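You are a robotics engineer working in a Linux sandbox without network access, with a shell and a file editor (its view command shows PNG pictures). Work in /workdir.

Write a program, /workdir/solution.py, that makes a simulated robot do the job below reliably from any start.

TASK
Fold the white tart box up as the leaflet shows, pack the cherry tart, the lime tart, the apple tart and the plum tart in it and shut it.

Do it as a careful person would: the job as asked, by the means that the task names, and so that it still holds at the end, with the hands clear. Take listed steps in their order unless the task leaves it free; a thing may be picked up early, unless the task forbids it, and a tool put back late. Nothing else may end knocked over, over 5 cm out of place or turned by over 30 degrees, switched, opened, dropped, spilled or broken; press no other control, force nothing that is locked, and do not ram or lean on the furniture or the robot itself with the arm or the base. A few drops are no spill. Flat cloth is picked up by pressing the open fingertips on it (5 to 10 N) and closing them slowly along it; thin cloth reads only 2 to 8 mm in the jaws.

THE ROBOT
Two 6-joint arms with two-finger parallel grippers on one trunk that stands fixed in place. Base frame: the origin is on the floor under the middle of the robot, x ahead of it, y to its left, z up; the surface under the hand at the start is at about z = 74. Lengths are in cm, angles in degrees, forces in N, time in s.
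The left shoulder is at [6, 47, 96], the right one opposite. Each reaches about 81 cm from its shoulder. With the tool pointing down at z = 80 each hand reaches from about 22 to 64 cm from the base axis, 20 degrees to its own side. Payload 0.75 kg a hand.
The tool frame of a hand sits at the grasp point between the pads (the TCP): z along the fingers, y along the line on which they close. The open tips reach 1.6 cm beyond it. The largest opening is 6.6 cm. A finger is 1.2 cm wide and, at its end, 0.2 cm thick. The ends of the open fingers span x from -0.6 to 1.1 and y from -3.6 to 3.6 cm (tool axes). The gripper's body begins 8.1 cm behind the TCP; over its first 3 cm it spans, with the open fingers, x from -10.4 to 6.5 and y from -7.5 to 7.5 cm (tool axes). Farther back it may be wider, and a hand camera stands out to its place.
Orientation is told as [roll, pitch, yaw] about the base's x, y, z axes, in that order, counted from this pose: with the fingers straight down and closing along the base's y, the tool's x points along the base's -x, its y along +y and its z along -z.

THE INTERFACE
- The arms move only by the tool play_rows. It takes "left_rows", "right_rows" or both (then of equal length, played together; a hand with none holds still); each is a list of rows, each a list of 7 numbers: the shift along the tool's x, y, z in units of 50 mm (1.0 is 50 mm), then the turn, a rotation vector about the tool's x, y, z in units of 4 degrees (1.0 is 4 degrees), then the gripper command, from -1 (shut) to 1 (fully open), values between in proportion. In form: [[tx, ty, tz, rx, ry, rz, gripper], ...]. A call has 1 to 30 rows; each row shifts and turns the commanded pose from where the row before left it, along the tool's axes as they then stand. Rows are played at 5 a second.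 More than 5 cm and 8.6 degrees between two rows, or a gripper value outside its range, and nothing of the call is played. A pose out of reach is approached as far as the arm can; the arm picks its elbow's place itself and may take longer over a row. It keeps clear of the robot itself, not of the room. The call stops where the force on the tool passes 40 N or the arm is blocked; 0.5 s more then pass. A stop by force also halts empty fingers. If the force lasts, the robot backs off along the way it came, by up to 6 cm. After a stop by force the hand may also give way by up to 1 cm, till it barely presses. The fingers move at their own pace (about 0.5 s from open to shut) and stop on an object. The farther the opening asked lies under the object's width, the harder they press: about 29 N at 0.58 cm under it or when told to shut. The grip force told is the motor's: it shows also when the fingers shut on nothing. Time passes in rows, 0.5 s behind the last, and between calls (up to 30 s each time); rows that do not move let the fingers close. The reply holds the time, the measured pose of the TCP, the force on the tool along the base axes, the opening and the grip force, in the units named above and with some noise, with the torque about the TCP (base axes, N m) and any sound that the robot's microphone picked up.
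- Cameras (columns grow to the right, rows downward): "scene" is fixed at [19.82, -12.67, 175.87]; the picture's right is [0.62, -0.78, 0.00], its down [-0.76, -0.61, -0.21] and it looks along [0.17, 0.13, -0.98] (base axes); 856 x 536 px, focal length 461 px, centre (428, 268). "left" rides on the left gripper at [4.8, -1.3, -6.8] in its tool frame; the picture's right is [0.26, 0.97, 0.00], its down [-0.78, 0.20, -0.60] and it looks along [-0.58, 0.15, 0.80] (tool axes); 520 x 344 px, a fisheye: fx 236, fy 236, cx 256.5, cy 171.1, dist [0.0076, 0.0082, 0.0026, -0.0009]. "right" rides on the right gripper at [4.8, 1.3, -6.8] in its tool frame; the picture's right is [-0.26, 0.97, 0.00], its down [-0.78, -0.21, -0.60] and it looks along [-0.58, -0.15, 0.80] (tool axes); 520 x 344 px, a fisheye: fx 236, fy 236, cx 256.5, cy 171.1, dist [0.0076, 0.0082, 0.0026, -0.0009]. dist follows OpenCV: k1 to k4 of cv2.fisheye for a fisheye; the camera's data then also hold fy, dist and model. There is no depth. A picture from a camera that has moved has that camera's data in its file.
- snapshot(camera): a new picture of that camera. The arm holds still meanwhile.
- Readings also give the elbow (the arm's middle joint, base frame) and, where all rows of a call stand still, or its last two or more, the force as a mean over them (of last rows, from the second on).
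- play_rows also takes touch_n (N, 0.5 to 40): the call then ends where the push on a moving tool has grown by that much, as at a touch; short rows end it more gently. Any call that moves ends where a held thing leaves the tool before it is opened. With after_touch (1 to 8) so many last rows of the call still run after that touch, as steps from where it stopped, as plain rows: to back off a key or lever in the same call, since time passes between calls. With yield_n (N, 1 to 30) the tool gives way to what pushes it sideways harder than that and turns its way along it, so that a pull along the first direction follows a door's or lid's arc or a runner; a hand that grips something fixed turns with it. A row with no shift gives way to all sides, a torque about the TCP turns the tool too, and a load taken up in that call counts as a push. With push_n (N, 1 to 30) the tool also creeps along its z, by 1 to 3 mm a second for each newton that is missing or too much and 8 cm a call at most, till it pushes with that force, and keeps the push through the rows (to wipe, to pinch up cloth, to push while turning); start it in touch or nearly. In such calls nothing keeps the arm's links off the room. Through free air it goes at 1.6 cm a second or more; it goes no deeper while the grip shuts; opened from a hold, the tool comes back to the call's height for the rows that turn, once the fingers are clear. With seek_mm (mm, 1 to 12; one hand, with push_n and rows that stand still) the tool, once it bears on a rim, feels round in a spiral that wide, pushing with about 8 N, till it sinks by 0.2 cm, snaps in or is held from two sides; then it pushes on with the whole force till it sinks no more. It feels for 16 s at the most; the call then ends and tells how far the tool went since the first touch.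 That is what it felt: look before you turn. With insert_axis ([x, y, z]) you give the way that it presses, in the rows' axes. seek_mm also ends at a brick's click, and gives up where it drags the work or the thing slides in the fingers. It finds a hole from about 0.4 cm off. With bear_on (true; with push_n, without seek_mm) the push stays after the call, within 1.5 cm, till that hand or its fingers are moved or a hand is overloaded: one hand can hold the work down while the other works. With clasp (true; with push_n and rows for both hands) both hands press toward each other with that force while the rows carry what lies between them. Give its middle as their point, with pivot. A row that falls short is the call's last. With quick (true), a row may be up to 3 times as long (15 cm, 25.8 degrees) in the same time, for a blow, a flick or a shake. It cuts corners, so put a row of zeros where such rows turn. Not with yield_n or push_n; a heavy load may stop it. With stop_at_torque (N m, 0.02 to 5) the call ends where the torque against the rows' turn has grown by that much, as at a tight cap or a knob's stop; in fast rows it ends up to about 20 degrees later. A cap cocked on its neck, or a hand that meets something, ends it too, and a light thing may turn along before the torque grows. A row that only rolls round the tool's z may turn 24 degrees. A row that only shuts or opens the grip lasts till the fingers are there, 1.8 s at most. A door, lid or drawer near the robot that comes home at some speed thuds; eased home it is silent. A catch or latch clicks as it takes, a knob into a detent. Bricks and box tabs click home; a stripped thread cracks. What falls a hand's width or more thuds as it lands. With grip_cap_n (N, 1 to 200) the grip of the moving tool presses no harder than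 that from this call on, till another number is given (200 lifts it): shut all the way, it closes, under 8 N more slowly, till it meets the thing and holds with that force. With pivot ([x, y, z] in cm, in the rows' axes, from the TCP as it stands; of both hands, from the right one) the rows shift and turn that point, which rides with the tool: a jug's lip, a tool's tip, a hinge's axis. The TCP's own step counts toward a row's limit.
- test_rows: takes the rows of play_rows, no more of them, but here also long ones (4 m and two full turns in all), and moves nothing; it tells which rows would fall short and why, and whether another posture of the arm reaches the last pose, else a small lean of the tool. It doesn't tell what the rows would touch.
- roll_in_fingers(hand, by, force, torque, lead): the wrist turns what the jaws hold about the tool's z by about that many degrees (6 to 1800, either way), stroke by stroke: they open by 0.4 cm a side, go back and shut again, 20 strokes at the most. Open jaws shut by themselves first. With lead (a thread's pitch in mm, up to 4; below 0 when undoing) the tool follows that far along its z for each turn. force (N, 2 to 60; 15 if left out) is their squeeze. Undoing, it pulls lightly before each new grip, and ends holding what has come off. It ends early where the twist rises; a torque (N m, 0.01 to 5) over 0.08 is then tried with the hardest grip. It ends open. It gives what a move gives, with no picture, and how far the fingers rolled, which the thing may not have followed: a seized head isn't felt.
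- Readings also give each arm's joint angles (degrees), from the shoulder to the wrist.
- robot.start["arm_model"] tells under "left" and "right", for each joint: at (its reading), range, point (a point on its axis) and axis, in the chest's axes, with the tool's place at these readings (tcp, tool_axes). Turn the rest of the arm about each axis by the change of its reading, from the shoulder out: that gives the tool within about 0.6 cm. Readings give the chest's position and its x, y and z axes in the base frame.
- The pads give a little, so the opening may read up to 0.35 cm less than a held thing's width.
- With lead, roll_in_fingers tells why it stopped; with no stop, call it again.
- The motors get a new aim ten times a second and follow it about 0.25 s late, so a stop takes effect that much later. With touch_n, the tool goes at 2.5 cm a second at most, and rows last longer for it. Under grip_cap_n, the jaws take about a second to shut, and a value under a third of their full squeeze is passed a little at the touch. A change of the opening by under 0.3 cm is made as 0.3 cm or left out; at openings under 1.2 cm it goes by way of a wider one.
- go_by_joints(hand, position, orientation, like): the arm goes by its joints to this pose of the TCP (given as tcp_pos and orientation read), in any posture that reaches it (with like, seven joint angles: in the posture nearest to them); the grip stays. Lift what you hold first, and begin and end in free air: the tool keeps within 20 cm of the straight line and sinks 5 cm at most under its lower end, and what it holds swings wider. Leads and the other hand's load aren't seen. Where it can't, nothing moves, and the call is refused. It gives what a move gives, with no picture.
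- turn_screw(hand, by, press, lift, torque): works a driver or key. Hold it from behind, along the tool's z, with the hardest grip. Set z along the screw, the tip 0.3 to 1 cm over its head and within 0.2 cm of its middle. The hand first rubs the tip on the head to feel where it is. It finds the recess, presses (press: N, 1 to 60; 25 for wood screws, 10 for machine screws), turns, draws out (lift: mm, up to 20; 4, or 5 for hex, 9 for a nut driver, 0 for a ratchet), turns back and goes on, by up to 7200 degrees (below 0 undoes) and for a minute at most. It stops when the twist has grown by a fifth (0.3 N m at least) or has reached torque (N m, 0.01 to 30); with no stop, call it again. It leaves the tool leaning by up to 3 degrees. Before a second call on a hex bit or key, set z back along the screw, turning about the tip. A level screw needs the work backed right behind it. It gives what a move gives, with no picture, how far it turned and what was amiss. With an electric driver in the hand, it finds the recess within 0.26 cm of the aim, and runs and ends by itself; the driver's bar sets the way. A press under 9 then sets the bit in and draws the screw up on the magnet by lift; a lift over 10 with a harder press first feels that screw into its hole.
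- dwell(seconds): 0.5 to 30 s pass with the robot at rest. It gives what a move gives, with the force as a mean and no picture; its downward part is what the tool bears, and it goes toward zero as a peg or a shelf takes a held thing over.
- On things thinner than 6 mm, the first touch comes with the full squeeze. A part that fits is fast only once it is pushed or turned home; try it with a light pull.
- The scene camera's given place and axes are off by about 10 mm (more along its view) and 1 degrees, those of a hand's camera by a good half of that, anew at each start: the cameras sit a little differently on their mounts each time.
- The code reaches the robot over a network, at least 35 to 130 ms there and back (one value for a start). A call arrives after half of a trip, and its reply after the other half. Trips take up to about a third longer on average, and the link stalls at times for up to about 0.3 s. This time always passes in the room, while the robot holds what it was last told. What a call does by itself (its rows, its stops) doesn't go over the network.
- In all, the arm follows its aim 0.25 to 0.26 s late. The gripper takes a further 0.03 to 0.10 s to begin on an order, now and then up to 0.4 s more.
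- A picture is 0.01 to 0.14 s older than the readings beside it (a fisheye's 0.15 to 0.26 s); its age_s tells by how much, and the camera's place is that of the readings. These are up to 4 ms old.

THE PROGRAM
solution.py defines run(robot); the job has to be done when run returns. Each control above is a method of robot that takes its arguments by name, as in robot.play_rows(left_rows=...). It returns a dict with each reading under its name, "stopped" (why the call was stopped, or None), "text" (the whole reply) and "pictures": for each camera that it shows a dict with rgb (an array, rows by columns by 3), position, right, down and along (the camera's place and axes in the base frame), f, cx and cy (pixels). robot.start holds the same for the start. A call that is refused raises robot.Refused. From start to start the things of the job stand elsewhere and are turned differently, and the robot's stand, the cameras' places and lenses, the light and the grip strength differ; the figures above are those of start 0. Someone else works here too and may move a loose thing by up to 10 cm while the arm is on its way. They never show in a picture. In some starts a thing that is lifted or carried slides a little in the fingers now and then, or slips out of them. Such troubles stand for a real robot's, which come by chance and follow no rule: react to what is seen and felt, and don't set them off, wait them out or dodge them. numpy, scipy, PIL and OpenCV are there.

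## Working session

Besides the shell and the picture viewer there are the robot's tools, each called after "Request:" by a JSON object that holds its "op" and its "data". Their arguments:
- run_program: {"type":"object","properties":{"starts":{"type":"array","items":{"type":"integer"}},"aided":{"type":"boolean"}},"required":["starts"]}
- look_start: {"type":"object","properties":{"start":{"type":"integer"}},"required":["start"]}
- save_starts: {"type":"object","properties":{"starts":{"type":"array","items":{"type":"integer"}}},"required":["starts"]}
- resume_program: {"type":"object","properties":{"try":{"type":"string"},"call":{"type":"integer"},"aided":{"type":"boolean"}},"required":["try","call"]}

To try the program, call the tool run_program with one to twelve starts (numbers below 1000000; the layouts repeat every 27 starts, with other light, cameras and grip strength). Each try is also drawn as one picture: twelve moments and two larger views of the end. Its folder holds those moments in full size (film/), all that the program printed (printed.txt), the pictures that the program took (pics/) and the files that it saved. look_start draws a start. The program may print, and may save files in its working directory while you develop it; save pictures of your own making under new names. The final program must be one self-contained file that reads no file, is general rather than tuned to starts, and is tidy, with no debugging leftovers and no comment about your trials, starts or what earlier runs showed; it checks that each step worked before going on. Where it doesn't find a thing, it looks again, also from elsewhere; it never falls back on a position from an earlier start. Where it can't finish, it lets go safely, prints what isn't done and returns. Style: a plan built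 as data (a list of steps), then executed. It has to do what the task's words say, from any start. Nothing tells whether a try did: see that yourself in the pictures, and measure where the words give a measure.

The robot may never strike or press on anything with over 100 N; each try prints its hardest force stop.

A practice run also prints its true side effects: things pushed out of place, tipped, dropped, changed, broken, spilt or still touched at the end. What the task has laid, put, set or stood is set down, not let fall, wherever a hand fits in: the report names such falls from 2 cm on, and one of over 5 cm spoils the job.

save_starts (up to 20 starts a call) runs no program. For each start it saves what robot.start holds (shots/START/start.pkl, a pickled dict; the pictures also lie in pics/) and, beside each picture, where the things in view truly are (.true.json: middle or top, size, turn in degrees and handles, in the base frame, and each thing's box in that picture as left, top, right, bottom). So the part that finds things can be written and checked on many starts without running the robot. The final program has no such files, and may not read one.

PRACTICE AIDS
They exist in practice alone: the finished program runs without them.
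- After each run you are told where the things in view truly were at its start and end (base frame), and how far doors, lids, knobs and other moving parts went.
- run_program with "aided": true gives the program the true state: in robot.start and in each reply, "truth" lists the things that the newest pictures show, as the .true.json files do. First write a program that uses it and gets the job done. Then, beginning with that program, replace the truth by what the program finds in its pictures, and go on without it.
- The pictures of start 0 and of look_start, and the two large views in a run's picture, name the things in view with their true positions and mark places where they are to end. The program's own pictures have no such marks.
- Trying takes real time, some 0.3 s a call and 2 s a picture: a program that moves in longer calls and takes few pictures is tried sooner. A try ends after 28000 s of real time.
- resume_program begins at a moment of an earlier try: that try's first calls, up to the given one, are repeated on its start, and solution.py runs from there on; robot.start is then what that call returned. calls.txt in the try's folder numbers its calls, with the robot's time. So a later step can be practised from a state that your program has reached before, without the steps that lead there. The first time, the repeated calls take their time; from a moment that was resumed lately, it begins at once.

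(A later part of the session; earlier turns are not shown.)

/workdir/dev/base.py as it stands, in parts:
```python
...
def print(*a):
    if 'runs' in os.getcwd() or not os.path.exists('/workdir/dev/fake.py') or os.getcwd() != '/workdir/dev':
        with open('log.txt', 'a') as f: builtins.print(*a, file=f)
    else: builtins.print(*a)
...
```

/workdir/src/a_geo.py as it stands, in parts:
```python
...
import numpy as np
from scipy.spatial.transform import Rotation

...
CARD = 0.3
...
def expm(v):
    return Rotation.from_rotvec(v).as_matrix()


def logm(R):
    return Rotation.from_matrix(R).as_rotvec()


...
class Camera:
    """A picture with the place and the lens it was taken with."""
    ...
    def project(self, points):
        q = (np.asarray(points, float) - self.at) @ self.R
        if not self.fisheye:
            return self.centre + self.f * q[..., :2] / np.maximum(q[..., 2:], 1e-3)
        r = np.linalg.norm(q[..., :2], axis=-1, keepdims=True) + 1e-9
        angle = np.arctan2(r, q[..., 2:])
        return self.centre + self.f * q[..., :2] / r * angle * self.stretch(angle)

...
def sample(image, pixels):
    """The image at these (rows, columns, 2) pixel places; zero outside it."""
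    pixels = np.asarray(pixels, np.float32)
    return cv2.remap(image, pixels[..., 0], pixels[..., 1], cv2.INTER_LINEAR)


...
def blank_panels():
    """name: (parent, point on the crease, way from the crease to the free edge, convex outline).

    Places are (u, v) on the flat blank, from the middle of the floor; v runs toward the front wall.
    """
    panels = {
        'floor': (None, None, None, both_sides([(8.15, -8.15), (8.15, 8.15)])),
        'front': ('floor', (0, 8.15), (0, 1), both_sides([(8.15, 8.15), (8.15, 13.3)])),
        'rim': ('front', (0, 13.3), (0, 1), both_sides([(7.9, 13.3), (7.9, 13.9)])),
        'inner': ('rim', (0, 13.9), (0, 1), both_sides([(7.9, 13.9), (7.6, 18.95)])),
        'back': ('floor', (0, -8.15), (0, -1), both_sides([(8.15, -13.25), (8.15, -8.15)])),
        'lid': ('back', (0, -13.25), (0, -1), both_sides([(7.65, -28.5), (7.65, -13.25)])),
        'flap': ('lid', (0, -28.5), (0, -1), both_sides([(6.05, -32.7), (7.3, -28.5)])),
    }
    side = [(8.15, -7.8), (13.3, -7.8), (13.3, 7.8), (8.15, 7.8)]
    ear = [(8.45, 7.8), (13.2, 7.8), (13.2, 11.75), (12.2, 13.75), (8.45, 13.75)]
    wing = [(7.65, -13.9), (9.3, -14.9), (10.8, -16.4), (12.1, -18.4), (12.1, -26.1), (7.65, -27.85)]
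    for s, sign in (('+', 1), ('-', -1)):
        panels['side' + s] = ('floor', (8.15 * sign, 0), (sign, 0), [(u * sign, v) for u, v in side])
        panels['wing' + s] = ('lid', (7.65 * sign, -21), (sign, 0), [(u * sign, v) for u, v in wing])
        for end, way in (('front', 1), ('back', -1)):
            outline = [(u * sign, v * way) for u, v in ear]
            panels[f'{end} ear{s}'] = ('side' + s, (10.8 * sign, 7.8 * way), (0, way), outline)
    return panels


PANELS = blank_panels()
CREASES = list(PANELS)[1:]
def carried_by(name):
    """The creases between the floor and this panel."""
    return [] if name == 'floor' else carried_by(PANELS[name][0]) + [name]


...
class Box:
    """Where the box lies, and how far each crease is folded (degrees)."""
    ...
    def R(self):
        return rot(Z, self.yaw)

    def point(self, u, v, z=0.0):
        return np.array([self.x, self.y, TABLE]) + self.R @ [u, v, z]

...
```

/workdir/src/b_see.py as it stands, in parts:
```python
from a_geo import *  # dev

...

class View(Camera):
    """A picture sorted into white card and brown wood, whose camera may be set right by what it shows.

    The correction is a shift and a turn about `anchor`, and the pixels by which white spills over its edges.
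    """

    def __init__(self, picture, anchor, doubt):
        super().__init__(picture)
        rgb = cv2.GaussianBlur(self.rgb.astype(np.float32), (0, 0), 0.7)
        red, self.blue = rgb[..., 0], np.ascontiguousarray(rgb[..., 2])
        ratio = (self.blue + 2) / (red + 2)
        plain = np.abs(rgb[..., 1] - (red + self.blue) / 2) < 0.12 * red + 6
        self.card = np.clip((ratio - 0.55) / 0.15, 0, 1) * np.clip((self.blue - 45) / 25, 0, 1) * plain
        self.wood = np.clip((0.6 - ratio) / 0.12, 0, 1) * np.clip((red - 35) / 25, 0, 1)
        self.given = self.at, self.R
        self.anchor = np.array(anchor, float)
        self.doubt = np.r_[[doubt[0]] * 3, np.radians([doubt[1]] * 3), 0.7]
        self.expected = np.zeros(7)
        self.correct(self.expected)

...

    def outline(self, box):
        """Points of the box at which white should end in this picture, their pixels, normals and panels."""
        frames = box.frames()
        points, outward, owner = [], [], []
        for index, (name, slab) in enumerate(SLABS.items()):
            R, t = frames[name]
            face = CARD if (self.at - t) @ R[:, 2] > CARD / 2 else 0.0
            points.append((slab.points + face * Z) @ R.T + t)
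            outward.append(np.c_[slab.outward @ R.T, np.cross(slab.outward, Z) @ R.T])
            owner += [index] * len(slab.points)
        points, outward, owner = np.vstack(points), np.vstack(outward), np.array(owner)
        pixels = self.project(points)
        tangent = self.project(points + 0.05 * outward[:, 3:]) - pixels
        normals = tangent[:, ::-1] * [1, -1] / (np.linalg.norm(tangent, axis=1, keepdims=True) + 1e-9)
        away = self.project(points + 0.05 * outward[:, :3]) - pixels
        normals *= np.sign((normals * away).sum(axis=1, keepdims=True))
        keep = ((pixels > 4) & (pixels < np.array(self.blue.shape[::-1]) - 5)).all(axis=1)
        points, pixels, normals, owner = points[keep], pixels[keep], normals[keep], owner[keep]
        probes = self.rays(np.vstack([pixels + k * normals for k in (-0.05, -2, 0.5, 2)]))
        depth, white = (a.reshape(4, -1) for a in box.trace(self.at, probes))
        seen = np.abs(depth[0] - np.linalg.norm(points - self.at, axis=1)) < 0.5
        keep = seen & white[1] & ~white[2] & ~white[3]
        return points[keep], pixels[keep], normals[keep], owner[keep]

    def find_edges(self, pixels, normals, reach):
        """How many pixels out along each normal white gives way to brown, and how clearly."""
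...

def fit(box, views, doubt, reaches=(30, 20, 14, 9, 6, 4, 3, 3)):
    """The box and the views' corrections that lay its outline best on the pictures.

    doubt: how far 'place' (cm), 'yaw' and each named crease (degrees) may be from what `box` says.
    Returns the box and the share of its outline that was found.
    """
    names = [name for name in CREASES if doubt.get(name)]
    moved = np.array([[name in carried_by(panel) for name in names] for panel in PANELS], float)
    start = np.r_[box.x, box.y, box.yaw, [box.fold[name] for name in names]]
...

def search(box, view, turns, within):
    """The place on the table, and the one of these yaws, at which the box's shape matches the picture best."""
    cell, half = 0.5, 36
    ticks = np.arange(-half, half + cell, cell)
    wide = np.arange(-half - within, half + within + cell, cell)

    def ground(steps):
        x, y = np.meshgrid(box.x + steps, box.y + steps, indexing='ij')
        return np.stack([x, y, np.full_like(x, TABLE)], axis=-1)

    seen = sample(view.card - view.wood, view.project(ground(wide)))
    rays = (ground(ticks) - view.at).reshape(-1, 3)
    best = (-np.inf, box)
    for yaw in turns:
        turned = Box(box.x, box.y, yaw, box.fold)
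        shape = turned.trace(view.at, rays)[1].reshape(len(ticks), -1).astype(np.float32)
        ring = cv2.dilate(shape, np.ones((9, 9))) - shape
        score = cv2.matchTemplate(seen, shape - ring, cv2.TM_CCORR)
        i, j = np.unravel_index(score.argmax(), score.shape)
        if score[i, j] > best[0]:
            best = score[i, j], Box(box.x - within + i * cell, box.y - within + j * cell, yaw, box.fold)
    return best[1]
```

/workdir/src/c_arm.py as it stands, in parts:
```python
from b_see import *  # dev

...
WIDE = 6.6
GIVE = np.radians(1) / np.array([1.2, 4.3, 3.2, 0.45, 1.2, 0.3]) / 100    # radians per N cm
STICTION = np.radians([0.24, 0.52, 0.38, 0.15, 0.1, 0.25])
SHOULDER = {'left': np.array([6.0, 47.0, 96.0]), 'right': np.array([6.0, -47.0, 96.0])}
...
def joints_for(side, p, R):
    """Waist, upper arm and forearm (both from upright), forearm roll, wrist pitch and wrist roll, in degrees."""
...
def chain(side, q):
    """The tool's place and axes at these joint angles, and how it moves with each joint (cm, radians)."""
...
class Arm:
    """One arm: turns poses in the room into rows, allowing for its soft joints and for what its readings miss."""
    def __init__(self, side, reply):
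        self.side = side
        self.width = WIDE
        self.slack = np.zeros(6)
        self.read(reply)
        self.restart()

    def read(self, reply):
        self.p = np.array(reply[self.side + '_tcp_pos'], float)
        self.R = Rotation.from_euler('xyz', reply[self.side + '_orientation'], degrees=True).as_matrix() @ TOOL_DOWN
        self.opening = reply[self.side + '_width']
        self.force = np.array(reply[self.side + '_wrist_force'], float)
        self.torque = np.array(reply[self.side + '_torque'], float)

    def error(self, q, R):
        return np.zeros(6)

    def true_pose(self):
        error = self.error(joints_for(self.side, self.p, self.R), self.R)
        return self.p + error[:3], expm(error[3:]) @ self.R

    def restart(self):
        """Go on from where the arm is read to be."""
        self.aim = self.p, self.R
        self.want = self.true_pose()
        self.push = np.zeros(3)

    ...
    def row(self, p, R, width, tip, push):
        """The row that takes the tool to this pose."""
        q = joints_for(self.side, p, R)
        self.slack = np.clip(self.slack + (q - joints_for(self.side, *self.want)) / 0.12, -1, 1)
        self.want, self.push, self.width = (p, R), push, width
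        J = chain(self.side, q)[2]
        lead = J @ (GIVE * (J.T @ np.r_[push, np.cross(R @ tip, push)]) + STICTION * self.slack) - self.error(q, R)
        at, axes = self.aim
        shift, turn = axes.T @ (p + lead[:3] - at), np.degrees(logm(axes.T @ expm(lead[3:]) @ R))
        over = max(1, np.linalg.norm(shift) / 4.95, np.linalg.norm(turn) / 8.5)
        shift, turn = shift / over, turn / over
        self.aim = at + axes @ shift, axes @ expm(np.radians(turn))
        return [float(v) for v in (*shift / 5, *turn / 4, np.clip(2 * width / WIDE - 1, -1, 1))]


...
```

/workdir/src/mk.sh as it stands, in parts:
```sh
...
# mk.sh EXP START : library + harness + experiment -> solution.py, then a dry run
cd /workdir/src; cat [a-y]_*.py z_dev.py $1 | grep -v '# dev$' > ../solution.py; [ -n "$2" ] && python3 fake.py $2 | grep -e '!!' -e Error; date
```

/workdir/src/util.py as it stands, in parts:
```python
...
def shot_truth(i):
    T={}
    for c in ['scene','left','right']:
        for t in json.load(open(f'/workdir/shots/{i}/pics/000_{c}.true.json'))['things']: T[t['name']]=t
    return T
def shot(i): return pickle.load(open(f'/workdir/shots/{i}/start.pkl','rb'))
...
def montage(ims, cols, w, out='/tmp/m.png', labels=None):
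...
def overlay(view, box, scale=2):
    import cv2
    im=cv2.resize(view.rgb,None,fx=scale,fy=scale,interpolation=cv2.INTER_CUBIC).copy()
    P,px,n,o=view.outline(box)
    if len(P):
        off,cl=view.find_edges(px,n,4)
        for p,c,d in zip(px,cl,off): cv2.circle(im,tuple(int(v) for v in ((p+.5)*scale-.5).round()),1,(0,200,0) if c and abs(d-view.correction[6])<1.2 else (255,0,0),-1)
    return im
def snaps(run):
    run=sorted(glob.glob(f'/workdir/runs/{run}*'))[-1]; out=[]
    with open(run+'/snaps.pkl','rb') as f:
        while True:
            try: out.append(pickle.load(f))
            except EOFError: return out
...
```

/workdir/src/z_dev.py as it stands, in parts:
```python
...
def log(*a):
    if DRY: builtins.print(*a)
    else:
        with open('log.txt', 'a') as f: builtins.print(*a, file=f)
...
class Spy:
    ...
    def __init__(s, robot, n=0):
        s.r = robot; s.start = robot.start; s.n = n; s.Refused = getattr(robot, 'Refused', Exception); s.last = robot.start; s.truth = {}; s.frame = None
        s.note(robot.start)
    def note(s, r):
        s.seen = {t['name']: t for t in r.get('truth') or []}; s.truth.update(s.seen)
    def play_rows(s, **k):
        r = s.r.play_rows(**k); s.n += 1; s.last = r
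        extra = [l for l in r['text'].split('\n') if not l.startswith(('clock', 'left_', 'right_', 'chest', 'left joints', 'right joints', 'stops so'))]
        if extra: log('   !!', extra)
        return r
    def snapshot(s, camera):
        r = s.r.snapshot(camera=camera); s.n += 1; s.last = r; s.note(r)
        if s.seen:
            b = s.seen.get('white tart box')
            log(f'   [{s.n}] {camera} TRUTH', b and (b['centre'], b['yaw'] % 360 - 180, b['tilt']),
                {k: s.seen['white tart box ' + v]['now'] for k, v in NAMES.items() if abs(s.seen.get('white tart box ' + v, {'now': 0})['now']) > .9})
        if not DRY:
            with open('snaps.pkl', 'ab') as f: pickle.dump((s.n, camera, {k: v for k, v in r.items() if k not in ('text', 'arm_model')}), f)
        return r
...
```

```bash
cd /workdir/src; python3 - <<'EOF'
s=open('a_geo.py').read()
s=s.replace("(7.6, 18.95)","(7.6, 18.88)")
s=s.replace("ear = [(8.45, 7.8), (13.2, 7.8), (13.2, 11.75), (12.2, 13.75), (8.45, 13.75)]","ear = [(8.45, 7.8), (13.13, 7.8), (13.13, 11.7), (12.15, 13.72), (8.45, 13.72)]")
s=s.replace("wing = [(7.65, -13.9), (9.3, -14.9), (10.8, -16.4), (12.1, -18.4), (12.1, -26.1), (7.65, -27.85)]","wing = [(7.65, -13.6), (9.3, -14.6), (10.75, -16.2), (12.08, -18.7), (12.08, -26.1), (7.65, -27.9)]\n    tab = [(2.86, 18.8), (6.1, 18.8), (6.1, 19.2), (2.86, 19.2)]")
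s=s.replace("        for end, way in (('front', 1)","        panels['tab' + s] = ('inner', (4.5 * sign, 18.8), (0, 1), [(u * sign, v) for u, v in tab])\n        for end, way in (('front', 1)")
open('a_geo.py','w').write(s)
EOF
python3 t3.py | tail -1
cat > t4.py <<'EOF'
from c_arm import *
from util import *
D=pickle.load(open('cal.pkl','rb'))
def skew(v): return np.cross(np.eye(3),v)
def cols(h,q,p,R,terms):
    J=chain(h,q)[2]; C={}
    C['q']=J*np.radians(1)
    C['base']=np.r_[np.eye(3),np.zeros((3,3))]
    C['baserot']=np.array([np.r_[np.cross(a,p-SHOULDER[h]),a] for a in (X,Y)]).T*np.radians(1)
    C['mp']=np.r_[R,np.zeros((3,3))]
    cam=R@[4.8,0,-6.8]
    C['mr']=np.array([np.r_[np.cross(a,-cam),a] for a in R.T]).T*np.radians(1)
    lever=J[2]  # dz/dq ~ gravity torque
    C['g']=(J*np.radians(1)*lever/50)[:,[1,2,3,4]]
    C['gs']=(J*np.radians(1)*np.tanh(lever/1))[:,[3,4]]
    return np.hstack([C[t] for t in terms])
for terms in (['q','mp','mr'],['q','base','mp','mr'],['q','base','baserot','mp','mr'],['q','base','mp','mr','g'],['q','base','mp','mr','gs']):
    print(terms)
    for (st,h),L in D.items():
        L=[l for l in L if l[4]>.7 and l[5]>100]
        W=np.tile([1,1,1,20,20,20],len(L))
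        A=np.vstack([cols(h,q,p,R,terms) for q,p,R,*_ in L]); y=np.concatenate([l[3][:6] for l in L])
        x=np.linalg.solve((A.T*W**2)@A+np.eye(A.shape[1])*.002,(A.T*W**2)@y); r=(y-A@x).reshape(-1,6); r[:,3:]=np.degrees(r[:,3:])
        print(st,h[0],len(L),'rms',r.std(0), 'x',x.round(1) if len(terms)!=3 else '')
EOF
python3 t4.py
```

```text
7.65,-28.25:0.14 10.21,-15.6:0.06 9.84,-15.2:0.06 9.48,-14.8:0.05 7.92,-13.77:-0.12 7.93,-13.77:-0.17 7.65,-13.5:0.12 12.27,-13.47:-0.05 7.9,-13.25:0.12 8.41,-7.8:0.14 2.79,18.88:0.09 2.86,19.0:0.05 6.1,19.0:0.05
['q', 'mp', 'mr']
19 l 21 rms [0.07 0.11 0.08 0.13 0.17 0.16] x 
19 r 17 rms [0.13 0.22 0.14 0.25 0.32 0.18] x 
3 l 16 rms [0.12 0.12 0.07 0.17 0.26 0.15] x 
3 r 19 rms [0.1  0.1  0.1  0.24 0.34 0.14] x 
10 l 8 rms [0.06 0.06 0.07 0.1  0.16 0.12] x 
10 r 14 rms [0.08 0.07 0.07 0.29 0.36 0.14] x 
26 l 9 rms [0.12 0.14 0.12 0.24 0.32 0.28] x 
26 r 15 rms [0.06 0.12 0.1  0.3  0.18 0.12] x 
['q', 'base', 'mp', 'mr']
19 l 21 rms [0.06 0.09 0.09 0.12 0.18 0.16] x [ 1.2 -0.1 -0.1 -3.8  1.2  0.   0.3  0.1  0.   0.7 -0.5 -0.9 -0.3  0.3  0.1]
19 r 17 rms [0.05 0.13 0.12 0.19 0.26 0.1 ] x [-0.2 -0.1 -0.3  0.8 -1.6  0.2 -0.9 -0.2 -0.1 -0.4 -0.1  0.1  0.4 -0.9  0.2]
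3 l 16 rms [0.05 0.09 0.07 0.15 0.23 0.13] x [-0.9  0.1 -0.4  3.3 -0.8 -0.3 -0.6 -0.6 -0.  -0.7 -0.3 -0.3  0.2 -0.3 -0.2]
3 r 19 rms [0.07 0.07 0.1  0.22 0.31 0.14] x [-0.7 -0.1 -0.5  2.8  0.2  0.3  0.1 -0.5 -0.2  0.3  0.  -0.4 -0.3 -0.1  0.3]
10 l 8 rms [0.05 0.04 0.07 0.1  0.17 0.13] x [ 0.7 -0.3  0.1 -2.1  1.6  0.2  0.3  0.  -0.1  0.4  0.   0.5  0.7 -0.5  0.2]
10 r 14 rms [0.06 0.08 0.07 0.28 0.32 0.15] x [ 0.8 -0.2  0.6 -4.  -0.8  0.8 -0.3  0.3  0.  -0.9 -0.6  0.9 -0.3 -0.   0.9]
26 l 9 rms [0.05 0.11 0.09 0.1  0.29 0.18] x [-0.6  0.9 -0.1  4.1  1.6 -1.4  0.3 -0.6  0.4  0.1  0.2 -0.6  0.7 -0.4 -1.4]
26 r 15 rms [0.07 0.1  0.1  0.23 0.19 0.11] x [ 1.  -0.  -0.1 -3.2 -1.2 -0.1 -0.4  0.2 -0.3 -0.7  0.3  0.6  0.6  0.1 -0.1]
['q', 'base', 'baserot', 'mp', 'mr']
19 l 21 rms [0.06 0.1  0.07 0.12 0.19 0.16] x [ 1.2 -0.2 -0.1 -3.9  1.3  0.   0.4  0.2 -0.   0.2 -0.1  0.7 -0.5 -0.9 -0.3  0.3  0.1]
19 r 17 rms [0.05 0.13 0.1  0.19 0.26 0.1 ] x [-0.2 -0.2 -0.4  0.5 -1.5  0.2 -0.9 -0.2 -0.1  0.1  0.3 -0.4 -0.1  0.1  0.4 -0.9  0.3]
3 l 16 rms [0.05 0.1  0.06 0.16 0.22 0.13] x [-0.9 -0.4 -0.3  3.3 -0.7 -0.3 -0.6 -0.7 -0.1  0.3  0.2 -0.7 -0.3 -0.2  0.1 -0.3 -0.2]
3 r 19 rms [0.08 0.08 0.08 0.2  0.28 0.11] x [-0.7  0.8 -0.6  2.4  0.1  0.3  0.  -0.5 -0.2  0.8 -0.1  0.4  0.  -0.5 -0.3 -0.   0.3]
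10 l 8 rms [0.06 0.04 0.06 0.1  0.16 0.12] x [ 0.7 -0.3  0.1 -2.2  1.7  0.2  0.3  0.  -0.1  0.1 -0.1  0.4  0.   0.4  0.8 -0.6  0.2]
10 r 14 rms [0.06 0.08 0.09 0.26 0.29 0.14] x [ 0.9 -0.3  0.8 -3.7 -0.9  0.8 -0.2  0.3  0.  -0.2 -0.2 -0.9 -0.6  0.9 -0.4 -0.   0.8]
26 l 9 rms [0.04 0.09 0.07 0.13 0.28 0.17] x [-0.8  0.4  0.   3.5  1.8 -1.4  0.5 -0.5  0.2  0.6 -0.4  0.1  0.2 -0.6  0.7 -0.3 -1.4]
26 r 15 rms [0.06 0.1  0.1  0.23 0.18 0.11] x [ 1.1 -0.  -0.1 -3.1 -1.2 -0.1 -0.4  0.2 -0.3 -0.1 -0.1 -0.7  0.3  0.6  0.5  0.1 -0.1]
['q', 'base', 'mp', 'mr', 'g']
19 l 21 rms [0.06 0.09 0.08 0.13 0.19 0.16] x [ 1.2  0.  -0.5 -3.7  1.2  0.   0.3  0.1  0.   0.7 -0.5 -0.9 -0.3  0.3  0.1  0.1 -0.7  0.3  0.6]
19 r 17 rms [0.06 0.12 0.11 0.17 0.25 0.12] x [-0.2 -0.  -0.2  0.8 -1.5  0.2 -0.9 -0.2 -0.  -0.4 -0.1  0.1  0.4 -0.9  0.2  0.   0.3  0.  -1.6]
3 l 16 rms [0.05 0.09 0.06 0.15 0.22 0.12] x [-0.9  1.4 -1.1  3.3 -1.  -0.3 -0.6 -0.6  0.4 -0.7 -0.3 -0.1  0.1 -0.3 -0.2  0.8 -1.2 -0.5 -0.8]
3 r 19 rms [0.07 0.06 0.09 0.21 0.31 0.12] x [-0.7  0.9 -1.   2.8  0.   0.3 -0.  -0.5  0.1  0.3  0.  -0.4 -0.3 -0.1  0.3  0.5 -0.5  0.6 -0.8]
10 l 8 rms [0.05 0.04 0.07 0.09 0.17 0.14] x [ 0.7  0.1  0.1 -2.1  1.6  0.2  0.3  0.   0.   0.4 -0.   0.5  0.7 -0.5  0.2  0.2  0.1  0.3 -0.2]
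10 r 14 rms [0.07 0.07 0.07 0.27 0.31 0.14] x [ 0.9 -1.2  1.2 -4.1 -0.7  0.8 -0.2  0.4 -0.1 -0.9 -0.6  0.9 -0.4  0.   0.9 -0.8  0.7 -0.8 -0.2]
26 l 9 rms [0.05 0.1  0.08 0.12 0.28 0.18] x [-0.6  1.2 -0.8  4.1  1.5 -1.4  0.3 -0.6  0.5  0.1  0.2 -0.5  0.7 -0.3 -1.4  0.3 -1.3 -0.8  0.1]
26 r 15 rms [0.05 0.09 0.1  0.23 0.16 0.1 ] x [ 1.   0.8 -0.9 -3.2 -1.4 -0.1 -0.4  0.2 -0.  -0.7  0.3  0.7  0.6  0.1 -0.1  0.7 -1.4  0.1 -0.2]
['q', 'base', 'mp', 'mr', 'gs']
19 l 21 rms [0.06 0.1  0.09 0.12 0.18 0.16] x [ 1.2 -0.1 -0.1 -3.8  1.2  0.   0.3  0.1 -0.   0.7 -0.5 -1.  -0.3  0.3  0.1  0.   0. ]
19 r 17 rms [0.06 0.11 0.12 0.19 0.25 0.11] x [-0.3 -0.1 -0.3  0.8 -1.6  0.2 -0.9 -0.2 -0.1 -0.4 -0.1  0.1  0.4 -0.9  0.2  0.1 -0.1]
3 l 16 rms [0.05 0.09 0.07 0.16 0.23 0.12] x [-0.9  0.2 -0.4  3.3 -0.7 -0.3 -0.6 -0.6  0.1 -0.7 -0.3 -0.2  0.1 -0.3 -0.2 -0.  -0.1]
3 r 19 rms [0.07 0.07 0.1  0.23 0.31 0.13] x [-0.7 -0.  -0.6  2.8  0.1  0.3  0.  -0.5 -0.2  0.4  0.  -0.5 -0.3 -0.1  0.3  0.1 -0. ]
10 l 8 rms [0.05 0.04 0.07 0.1  0.17 0.13] x [ 0.8 -0.3  0.1 -2.1  1.6  0.2  0.3 -0.  -0.1  0.4  0.   0.4  0.8 -0.5  0.2  0.  -0. ]
10 r 14 rms [0.06 0.08 0.07 0.28 0.32 0.15] x [ 0.8 -0.2  0.6 -4.  -0.8  0.8 -0.3  0.3  0.  -0.9 -0.6  0.9 -0.3  0.   0.9 -0.1 -0. ]
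26 l 9 rms [0.05 0.1  0.1  0.1  0.26 0.19] x [-0.7  0.8 -0.   4.1  1.5 -1.4  0.4 -0.6  0.4  0.1  0.2 -0.5  0.8 -0.3 -1.4 -0.1 -0.1]
26 r 15 rms [0.06 0.09 0.09 0.25 0.2  0.07] x [ 1.  -0.1 -0.1 -3.2 -1.2 -0.1 -0.4  0.2 -0.2 -0.7  0.3  0.7  0.5  0.1 -0.1  0.1 -0.2]
```

```bash
cd /workdir/src; python3 - <<'EOF'
arm=open('c_arm.py').read(); see=open('b_see.py').read()
# --- arms: joint-offset model
arm=arm.replace("from b_see import *  # dev","from a_geo import *  # dev")
a=arm.index("    def error(self"); b=arm.index("    def restart")
arm=arm[:a]+'''    def true_pose(self, p=None, R=None, errors=None):
        """Where the tool really is when it is read to be at this pose (the present one if none is given)."""
        errors = self.errors if errors is None else errors
        q = joints_for(self.side, *((self.p, self.R) if p is None else (p, R)))
        p, R, _ = chain(self.side, q + errors[:6])
        return p + errors[6:9], R

    def camera_pose(self, camera, p, R, errors):
        """Where a camera that was read at `camera`, with the tool at (p, R), really was."""
        at, axes = self.true_pose(p, R, errors)
        return (at + axes @ (R.T @ (camera[0] - p) + errors[9:12]),
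                axes @ expm(np.radians(errors[12:])) @ R.T @ camera[1])

'''+arm[b:]
arm=arm.replace('''        self.slack = np.zeros(6)
''','''        self.slack = np.zeros(6)
        self.errors = np.zeros(15)    # joint zeros, shoulder's shift, camera's shift and turn on its mount
        self.spread = np.diag(np.r_[1.0, 0.6, 0.6, 3.5, 1.5, 0.6, [0.45] * 3, [0.6] * 3, [0.6] * 3] ** 2)
''')
a=arm.index("        q = joints_for(self.side, p, R)\n        self.slack"); b=arm.index("        over = max")
arm=arm[:a]+'''        q, before = (joints_for(self.side, at - self.errors[6:9], axes) for at, axes in ((p, R), self.want))
        self.slack = np.clip(self.slack + (q - before) / 0.12, -1, 1)
        self.want, self.push, self.width = (p, R), push, width
        load = chain(self.side, q)[2].T @ np.r_[push, np.cross(R @ tip, push)]
        p, R, _ = chain(self.side, q - self.errors[:6] + GIVE * load + STICTION * self.slack)
        at, axes = self.aim
        shift, turn = axes.T @ (p - at), np.degrees(logm(axes.T @ R))
'''+arm[b:]
arm=arm.replace("GIVE = np.radians(1) / np.array([1.2, 4.3, 3.2, 0.45, 1.2, 0.3]) / 100    # radians per N cm","GIVE = 0.01 / np.array([1.2, 4.3, 3.2, 0.45, 1.2, 0.3])    # degrees per N cm")
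arm=arm.replace("STICTION = np.radians([0.24, 0.52, 0.38, 0.15, 0.1, 0.25])","STICTION = np.array([0.24, 0.52, 0.38, 0.15, 0.1, 0.25])    # degrees")
open('b_arm.py','w').write(arm)
# --- seeing
see=see.replace("from a_geo import *  # dev","from b_arm import *  # dev")
a=see.index("class View"); b=see.index("        rgb = cv2.Gauss")
see=see[:a]+'''class Stand:
    """The stand of the scene camera, which sits a little off its given place."""

    def __init__(self):
        self.errors = np.zeros(6)
        self.spread = np.diag(np.r_[[1.3] * 3, [1.2] * 3] ** 2)

    @staticmethod
    def camera_pose(camera, p, R, errors):
        return camera[0] + errors[:3], expm(np.radians(errors[3:])) @ camera[1]


class View(Camera):
    """A picture sorted into white card and brown wood, seen from where its carrier really holds the camera.

    `own` is what is left for this picture alone: a shift, a turn and the pixels by which white spills over.
    """

    OWN_DOUBT = np.r_[[0.06] * 3, [0.002] * 3, 0.5]

    def __init__(self, picture, carrier):
        super().__init__(picture)
'''+see[b:]
a=see.index("        self.given = "); b=see.index("    def outline")
see=see[:a]+'''        self.carrier = carrier
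        self.read = (self.at, self.R), getattr(carrier, 'p', None), getattr(carrier, 'R', None)
        self.place(carrier.errors, np.zeros(7))
        nudged = [carrier.camera_pose(*self.read, carrier.errors + 0.01 * e) for e in np.eye(len(carrier.errors))]
        self.by_errors = np.array([np.r_[at - self.at, logm(R @ self.R.T)] for at, R in nudged]).T / 0.01

    def place(self, errors, own):
        at, R = self.carrier.camera_pose(*self.read, errors)
        self.own, self.at, self.R = own, at + own[:3], expm(own[3:6]) @ R

'''+see[b:]
a=see.index("def fit("); b=see.index("def search")
see=see[:a]+'''def fit(box, views, doubt, reaches=(30, 20, 14, 9, 6, 4, 3, 3), learn=False):
    """The box that lays its outline best on the pictures, and the share of that outline that was found.

    doubt: how far 'place' (cm), 'yaw' and each named crease (degrees) may be from what `box` says.
    With learn, a good fit also teaches the arms and the stand their errors.
    """
    names = [name for name in CREASES if doubt.get(name)]
    moved = np.array([[name in carried_by(panel) for name in names] for panel in PANELS], float)
    carriers = list(dict.fromkeys(view.carrier for view in views))
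    means = ([np.r_[box.x, box.y, box.yaw, [box.fold[name] for name in names]]]
             + [carrier.errors for carrier in carriers] + [np.zeros(7) for _ in views])
    spreads = ([np.diag(np.r_[doubt['place'], doubt['place'], doubt['yaw'], [doubt[name] for name in names]] ** 2.0)]
               + [carrier.spread for carrier in carriers] + [np.diag(View.OWN_DOUBT ** 2) for _ in views])
    ends = np.cumsum([len(mean) for mean in means])
    part = {key: slice(end - len(mean), end) for key, mean, end in zip(['box'] + carriers + views, means, ends)}
    start, firmness = np.concatenate(means), np.linalg.inv(block_diag(*spreads))
    state = start
    for reach in reaches:
        H, g = firmness.copy(), firmness @ (start - state)
        frames, found, expected = box.frames(), 0, 0
        for view in views:
            view.place(state[part[view.carrier]], state[part[view]])
            points, pixels, normals, owner = view.outline(box)
            if len(points) < 5:
                continue
            offset, clear = view.find_edges(pixels, normals, reach if view.fisheye else max(reach // 2, 3))
            offset -= view.own[6]
            slope = np.stack([((view.project(points + 0.01 * e) - pixels) * normals).sum(axis=1) / 0.01
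                              for e in (X, Y, Z)], axis=1)
            J = np.zeros((len(points), len(state)))
            J[:, :2] = slope[:, :2]
            J[:, 2] = np.radians(np.cross(points - box.point(0, 0), slope)[:, 2])
            for j, name in enumerate(names):
                (R, t), (_, crease, way, _) = frames[name], PANELS[name]
                lever = points - (R @ [*crease, CARD / 2] + t)
                J[:, 3 + j] = np.radians(np.cross(lever, slope) @ R @ np.cross([*way, 0], Z)) * moved[owner, j]
            by_camera = np.c_[-slope, -np.cross(points - view.at, slope)]
            J[:, part[view]] = np.c_[by_camera, np.ones(len(points))]
            J[:, part[view.carrier]] = by_camera @ view.by_errors
            scale = reach / 4 if view.fisheye else max(reach / 8, 0.6)
            weight = clear / (1 + (offset / scale) ** 2) / (2 * scale) ** 2
            H += J.T @ (J * weight[:, None])
            g += J.T @ (offset * weight)
            bare = (sample(view.card + view.wood, [pixels - 3 * normals, pixels + 3 * normals]) > 0.5).all(axis=0)
            found += (bare & clear & (np.abs(offset) < 2)).sum()
            expected += bare.sum()
        state = state + np.linalg.solve(H, g)
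        box = Box(*state[:3], box.fold | dict(zip(names, state[3:])))
    share, spread = found / max(expected, 40), np.linalg.inv(H)
    for view in views:
        view.place(state[part[view.carrier]], state[part[view]])
    if learn and share > 0.6:
        for carrier in carriers:
            carrier.errors, carrier.spread = state[part[carrier]], spread[part[carrier], part[carrier]]
    return box, share


'''+see[b:]
open('c_see.py','w').write(see)
g=open('a_geo.py').read().replace("from scipy.spatial","from scipy.linalg import block_diag\nfrom scipy.spatial"); open('a_geo.py','w').write(g)
u=open('util.py').read().replace("view.correction[6]","view.own[6]"); open('util.py','w').write(u)
z=open('z_dev.py').read().replace("for k, v in r.items() if k not in ('text', 'arm_model')}), f)","for k, v in (s.moved | r).items() if k not in ('text', 'arm_model')}), f)").replace("s.n += 1; s.last = r\n        extra","s.n += 1; s.last = s.moved = r\n        extra").replace("s.last = robot.start;","s.last = s.moved = robot.start;").replace("s.n += 1; s.last = r; s.note(r)","s.n += 1; s.note(r)")
open('z_dev.py','w').write(z)
EOF
rm b_see.py c_arm.py t1.py t2.py t3.py t4.py
cat > t5.py <<'EOF'
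from c_see import *
from util import *
def set_read(a,st,pic):
    s0=shot(st); c=a.side; a.read(s0); c0=Camera(s0['pictures'][c]); c1=Camera(pic)
    mR=a.R.T@c0.R; mp=a.R.T@(c0.at-a.p); a.R=c1.R@mR.T; a.p=c1.at-a.R@mp
out={}
for st in (19,3,10,26):
    S=snaps(f'024_start{st}'); s0=shot(st)
    res=[]
    for sel in (slice(None),slice(0,None,4),slice(2,None,4),slice(1,None,6)):
        A={h:Arm(h,s0) for h in SHOULDER}; stand=Stand()
        sc=View(s0['pictures']['scene'],stand); box=search(Box(45,2,0),sc,range(0,360,6),16); box,_=fit(box,[sc],dict(place=3,yaw=6))
        V=[sc]+[View(s0['pictures'][h],A[h]) for h in A]
        box,sh=fit(box,V,dict(place=3,yaw=6),learn=True)
        V=[]
        for h in A:
            for n,c,r in [s for s in S if s[1]==h][sel]: set_read(A[h],st,r['pictures'][c]); V.append(View(r['pictures'][c],A[h]))
        t0=time.time(); box,sh=fit(box,V,dict(place=.3,yaw=.6),learn=True)
        # tips relative to the box, at all the sampled poses
        T=[]
        for n,c,r in S[1:]:
            set_read(A[c],st,r['pictures'][c]); p,R=A[c].true_pose(); T.append(np.r_[box.R.T@(p-box.point(0,0)),np.degrees((box.R.T@R)[2,:2])])
        res.append(np.array(T))
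        if len(res)==1:
            print(st,round(sh,2),np.array([box.x,box.y,box.yaw]),shot_truth(st)['white tart box']['centre'],*(A[h].errors.round(1) for h in A),'own',np.std([v.own for v in V],0)*[1,1,1,57,57,57,1],round(time.time()-t0,1))
            out[st]=(box,{h:A[h].errors for h in A})
        else: d=res[-1]-res[0]; print('    subset rms',np.sqrt((d**2).mean(0)),'max',np.abs(d).max(0))
pickle.dump(out,open('cal.pkl','wb'))
EOF
python3 t5.py
```

```text
19 0.83 [46.7   1.16 -1.16] [46.2, 0.7, 74.1] [ 1.4 -0.  -0.  -3.8  1.2  0.   0.7  0.5  0.1  0.8 -0.5 -0.9 -0.3  0.3  0.1] [ 0.1 -0.3 -0.1  0.7 -1.6  0.3 -0.1  0.1 -0.2 -0.5 -0.1  0.1  0.3 -0.9  0.3] own [0.02 0.03 0.02 0.04 0.03 0.04 0.13] 2.3
    subset rms [0.01 0.03 0.03 0.05 0.05] max [0.03 0.07 0.06 0.12 0.12]
    subset rms [0.03 0.03 0.15 0.08 0.09] max [0.09 0.07 0.24 0.19 0.22]
    subset rms [0.03 0.03 0.15 0.04 0.04] max [0.06 0.06 0.2  0.08 0.08]
3 0.84 [ 42.1    6.55 346.61] [41.6, 5.5, 74.1] [-0.6  0.3 -0.5  3.4 -0.8 -0.4 -0.4  0.3  0.  -0.8 -0.2 -0.2  0.2 -0.3 -0.3] [-0.4 -0.2 -0.3  2.6  0.1  0.2  0.8  0.5 -0.2  0.3 -0.  -0.4 -0.4 -0.   0.2] own [0.02 0.02 0.02 0.04 0.03 0.04 0.1 ] 2.0
    subset rms [0.06 0.03 0.09 0.1  0.1 ] max [0.13 0.08 0.15 0.18 0.26]
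    subset rms [0.04 0.05 0.07 0.05 0.06] max [0.1  0.08 0.1  0.08 0.1 ]
    subset rms [0.04 0.04 0.1  0.11 0.13] max [0.1  0.11 0.18 0.22 0.24]
10 0.74 [39.48 -1.6  25.77] [39.6, -1.8, 74.1] [ 0.7 -0.   0.1 -2.1  1.5  0.1  0.2  0.2  0.2  0.3 -0.1  0.6  0.6 -0.5  0.1] [ 1.3  0.3  0.2 -4.1 -0.7  1.  -0.1  0.1  0.1 -0.9 -0.6  0.8 -0.4 -0.   1. ] own [0.02 0.04 0.03 0.06 0.05 0.05 0.14] 2.2
    subset rms [0.02 0.03 0.11 0.06 0.06] max [0.09 0.06 0.15 0.22 0.12]
    subset rms [0.02 0.04 0.1  0.08 0.08] max [0.04 0.1  0.16 0.16 0.17]
    subset rms [0.06 0.06 0.08 0.17 0.17] max [0.15 0.11 0.16 0.34 0.34]
26 0.75 [ 41.99  -0.71 337.61] [41.9, -0.5, 74.1] [-1.   0.6  0.   3.8  1.9 -1.4  0.9 -0.5  0.1  0.1  0.1 -0.6  0.7 -0.4 -1.4] [ 0.8  0.  -0.1 -3.1 -1.3 -0.1 -0.5  0.1 -0.1 -0.7  0.3  0.8  0.6  0.1 -0.1] own [0.03 0.03 0.03 0.06 0.05 0.05 0.14] 2.1
    subset rms [0.04 0.06 0.17 0.09 0.09] max [0.11 0.19 0.28 0.26 0.28]
    subset rms [0.06 0.07 0.09 0.09 0.1 ] max [0.14 0.19 0.16 0.2  0.17]
    subset rms [0.09 0.07 0.1  0.18 0.2 ] max [0.2  0.14 0.19 0.31 0.32]
```

```bash
cd /workdir/src; cat > t6.py <<'EOF'
from c_see import *
from util import *
C=pickle.load(open('cal.pkl','rb')); ims=[]; lab=[]
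for st in (19,3,10,26):
    S=snaps(f'024_start{st}'); s0=shot(st); L=open(f'/workdir/runs/024_start{st}/log.txt').read().split('\n')
    W={int(l[1:l.index(']')])+1:float(l.split(' w ')[1].split()[0]) for l in L if l.startswith('[')}
    for h in SHOULDER:
        a=Arm(h,s0); a.errors=C[st][1][h]; v=View(s0['pictures'][h],a); p,R=a.true_pose()
        im=np.percentile([r['pictures'][c]['rgb'] for n,c,r in S if c==h and W[n]>6.4],80,axis=0).astype(np.uint8)
        im=(255*(im/255)**.55).astype(np.uint8)
        for sy in (-1,1):
            Xs,Zs=np.meshgrid(np.linspace(-2,3,250),np.linspace(-2,2.5,225))
            P=np.stack([Xs,np.full_like(Xs,sy*3.3),Zs],-1)@R.T+p
            o=sample(im,v.project(P))
            for k in range(-2,4):
                cv2.line(o,(100+50*k,0),(100+50*k,224),(255,0,0) if k==0 else (0,160,255),1); cv2.line(o,(0,100+50*k),(249,100+50*k),(255,0,0) if k==0 else (0,160,255),1)
            cv2.line(o,(0,180),(249,180),(0,255,0),1)
            ims.append(o); lab.append(f'{st}{h}{sy}')
montage(ims,4,300,labels=lab)
EOF
python3 t6.py
```

```text
(1200, 1080)
```

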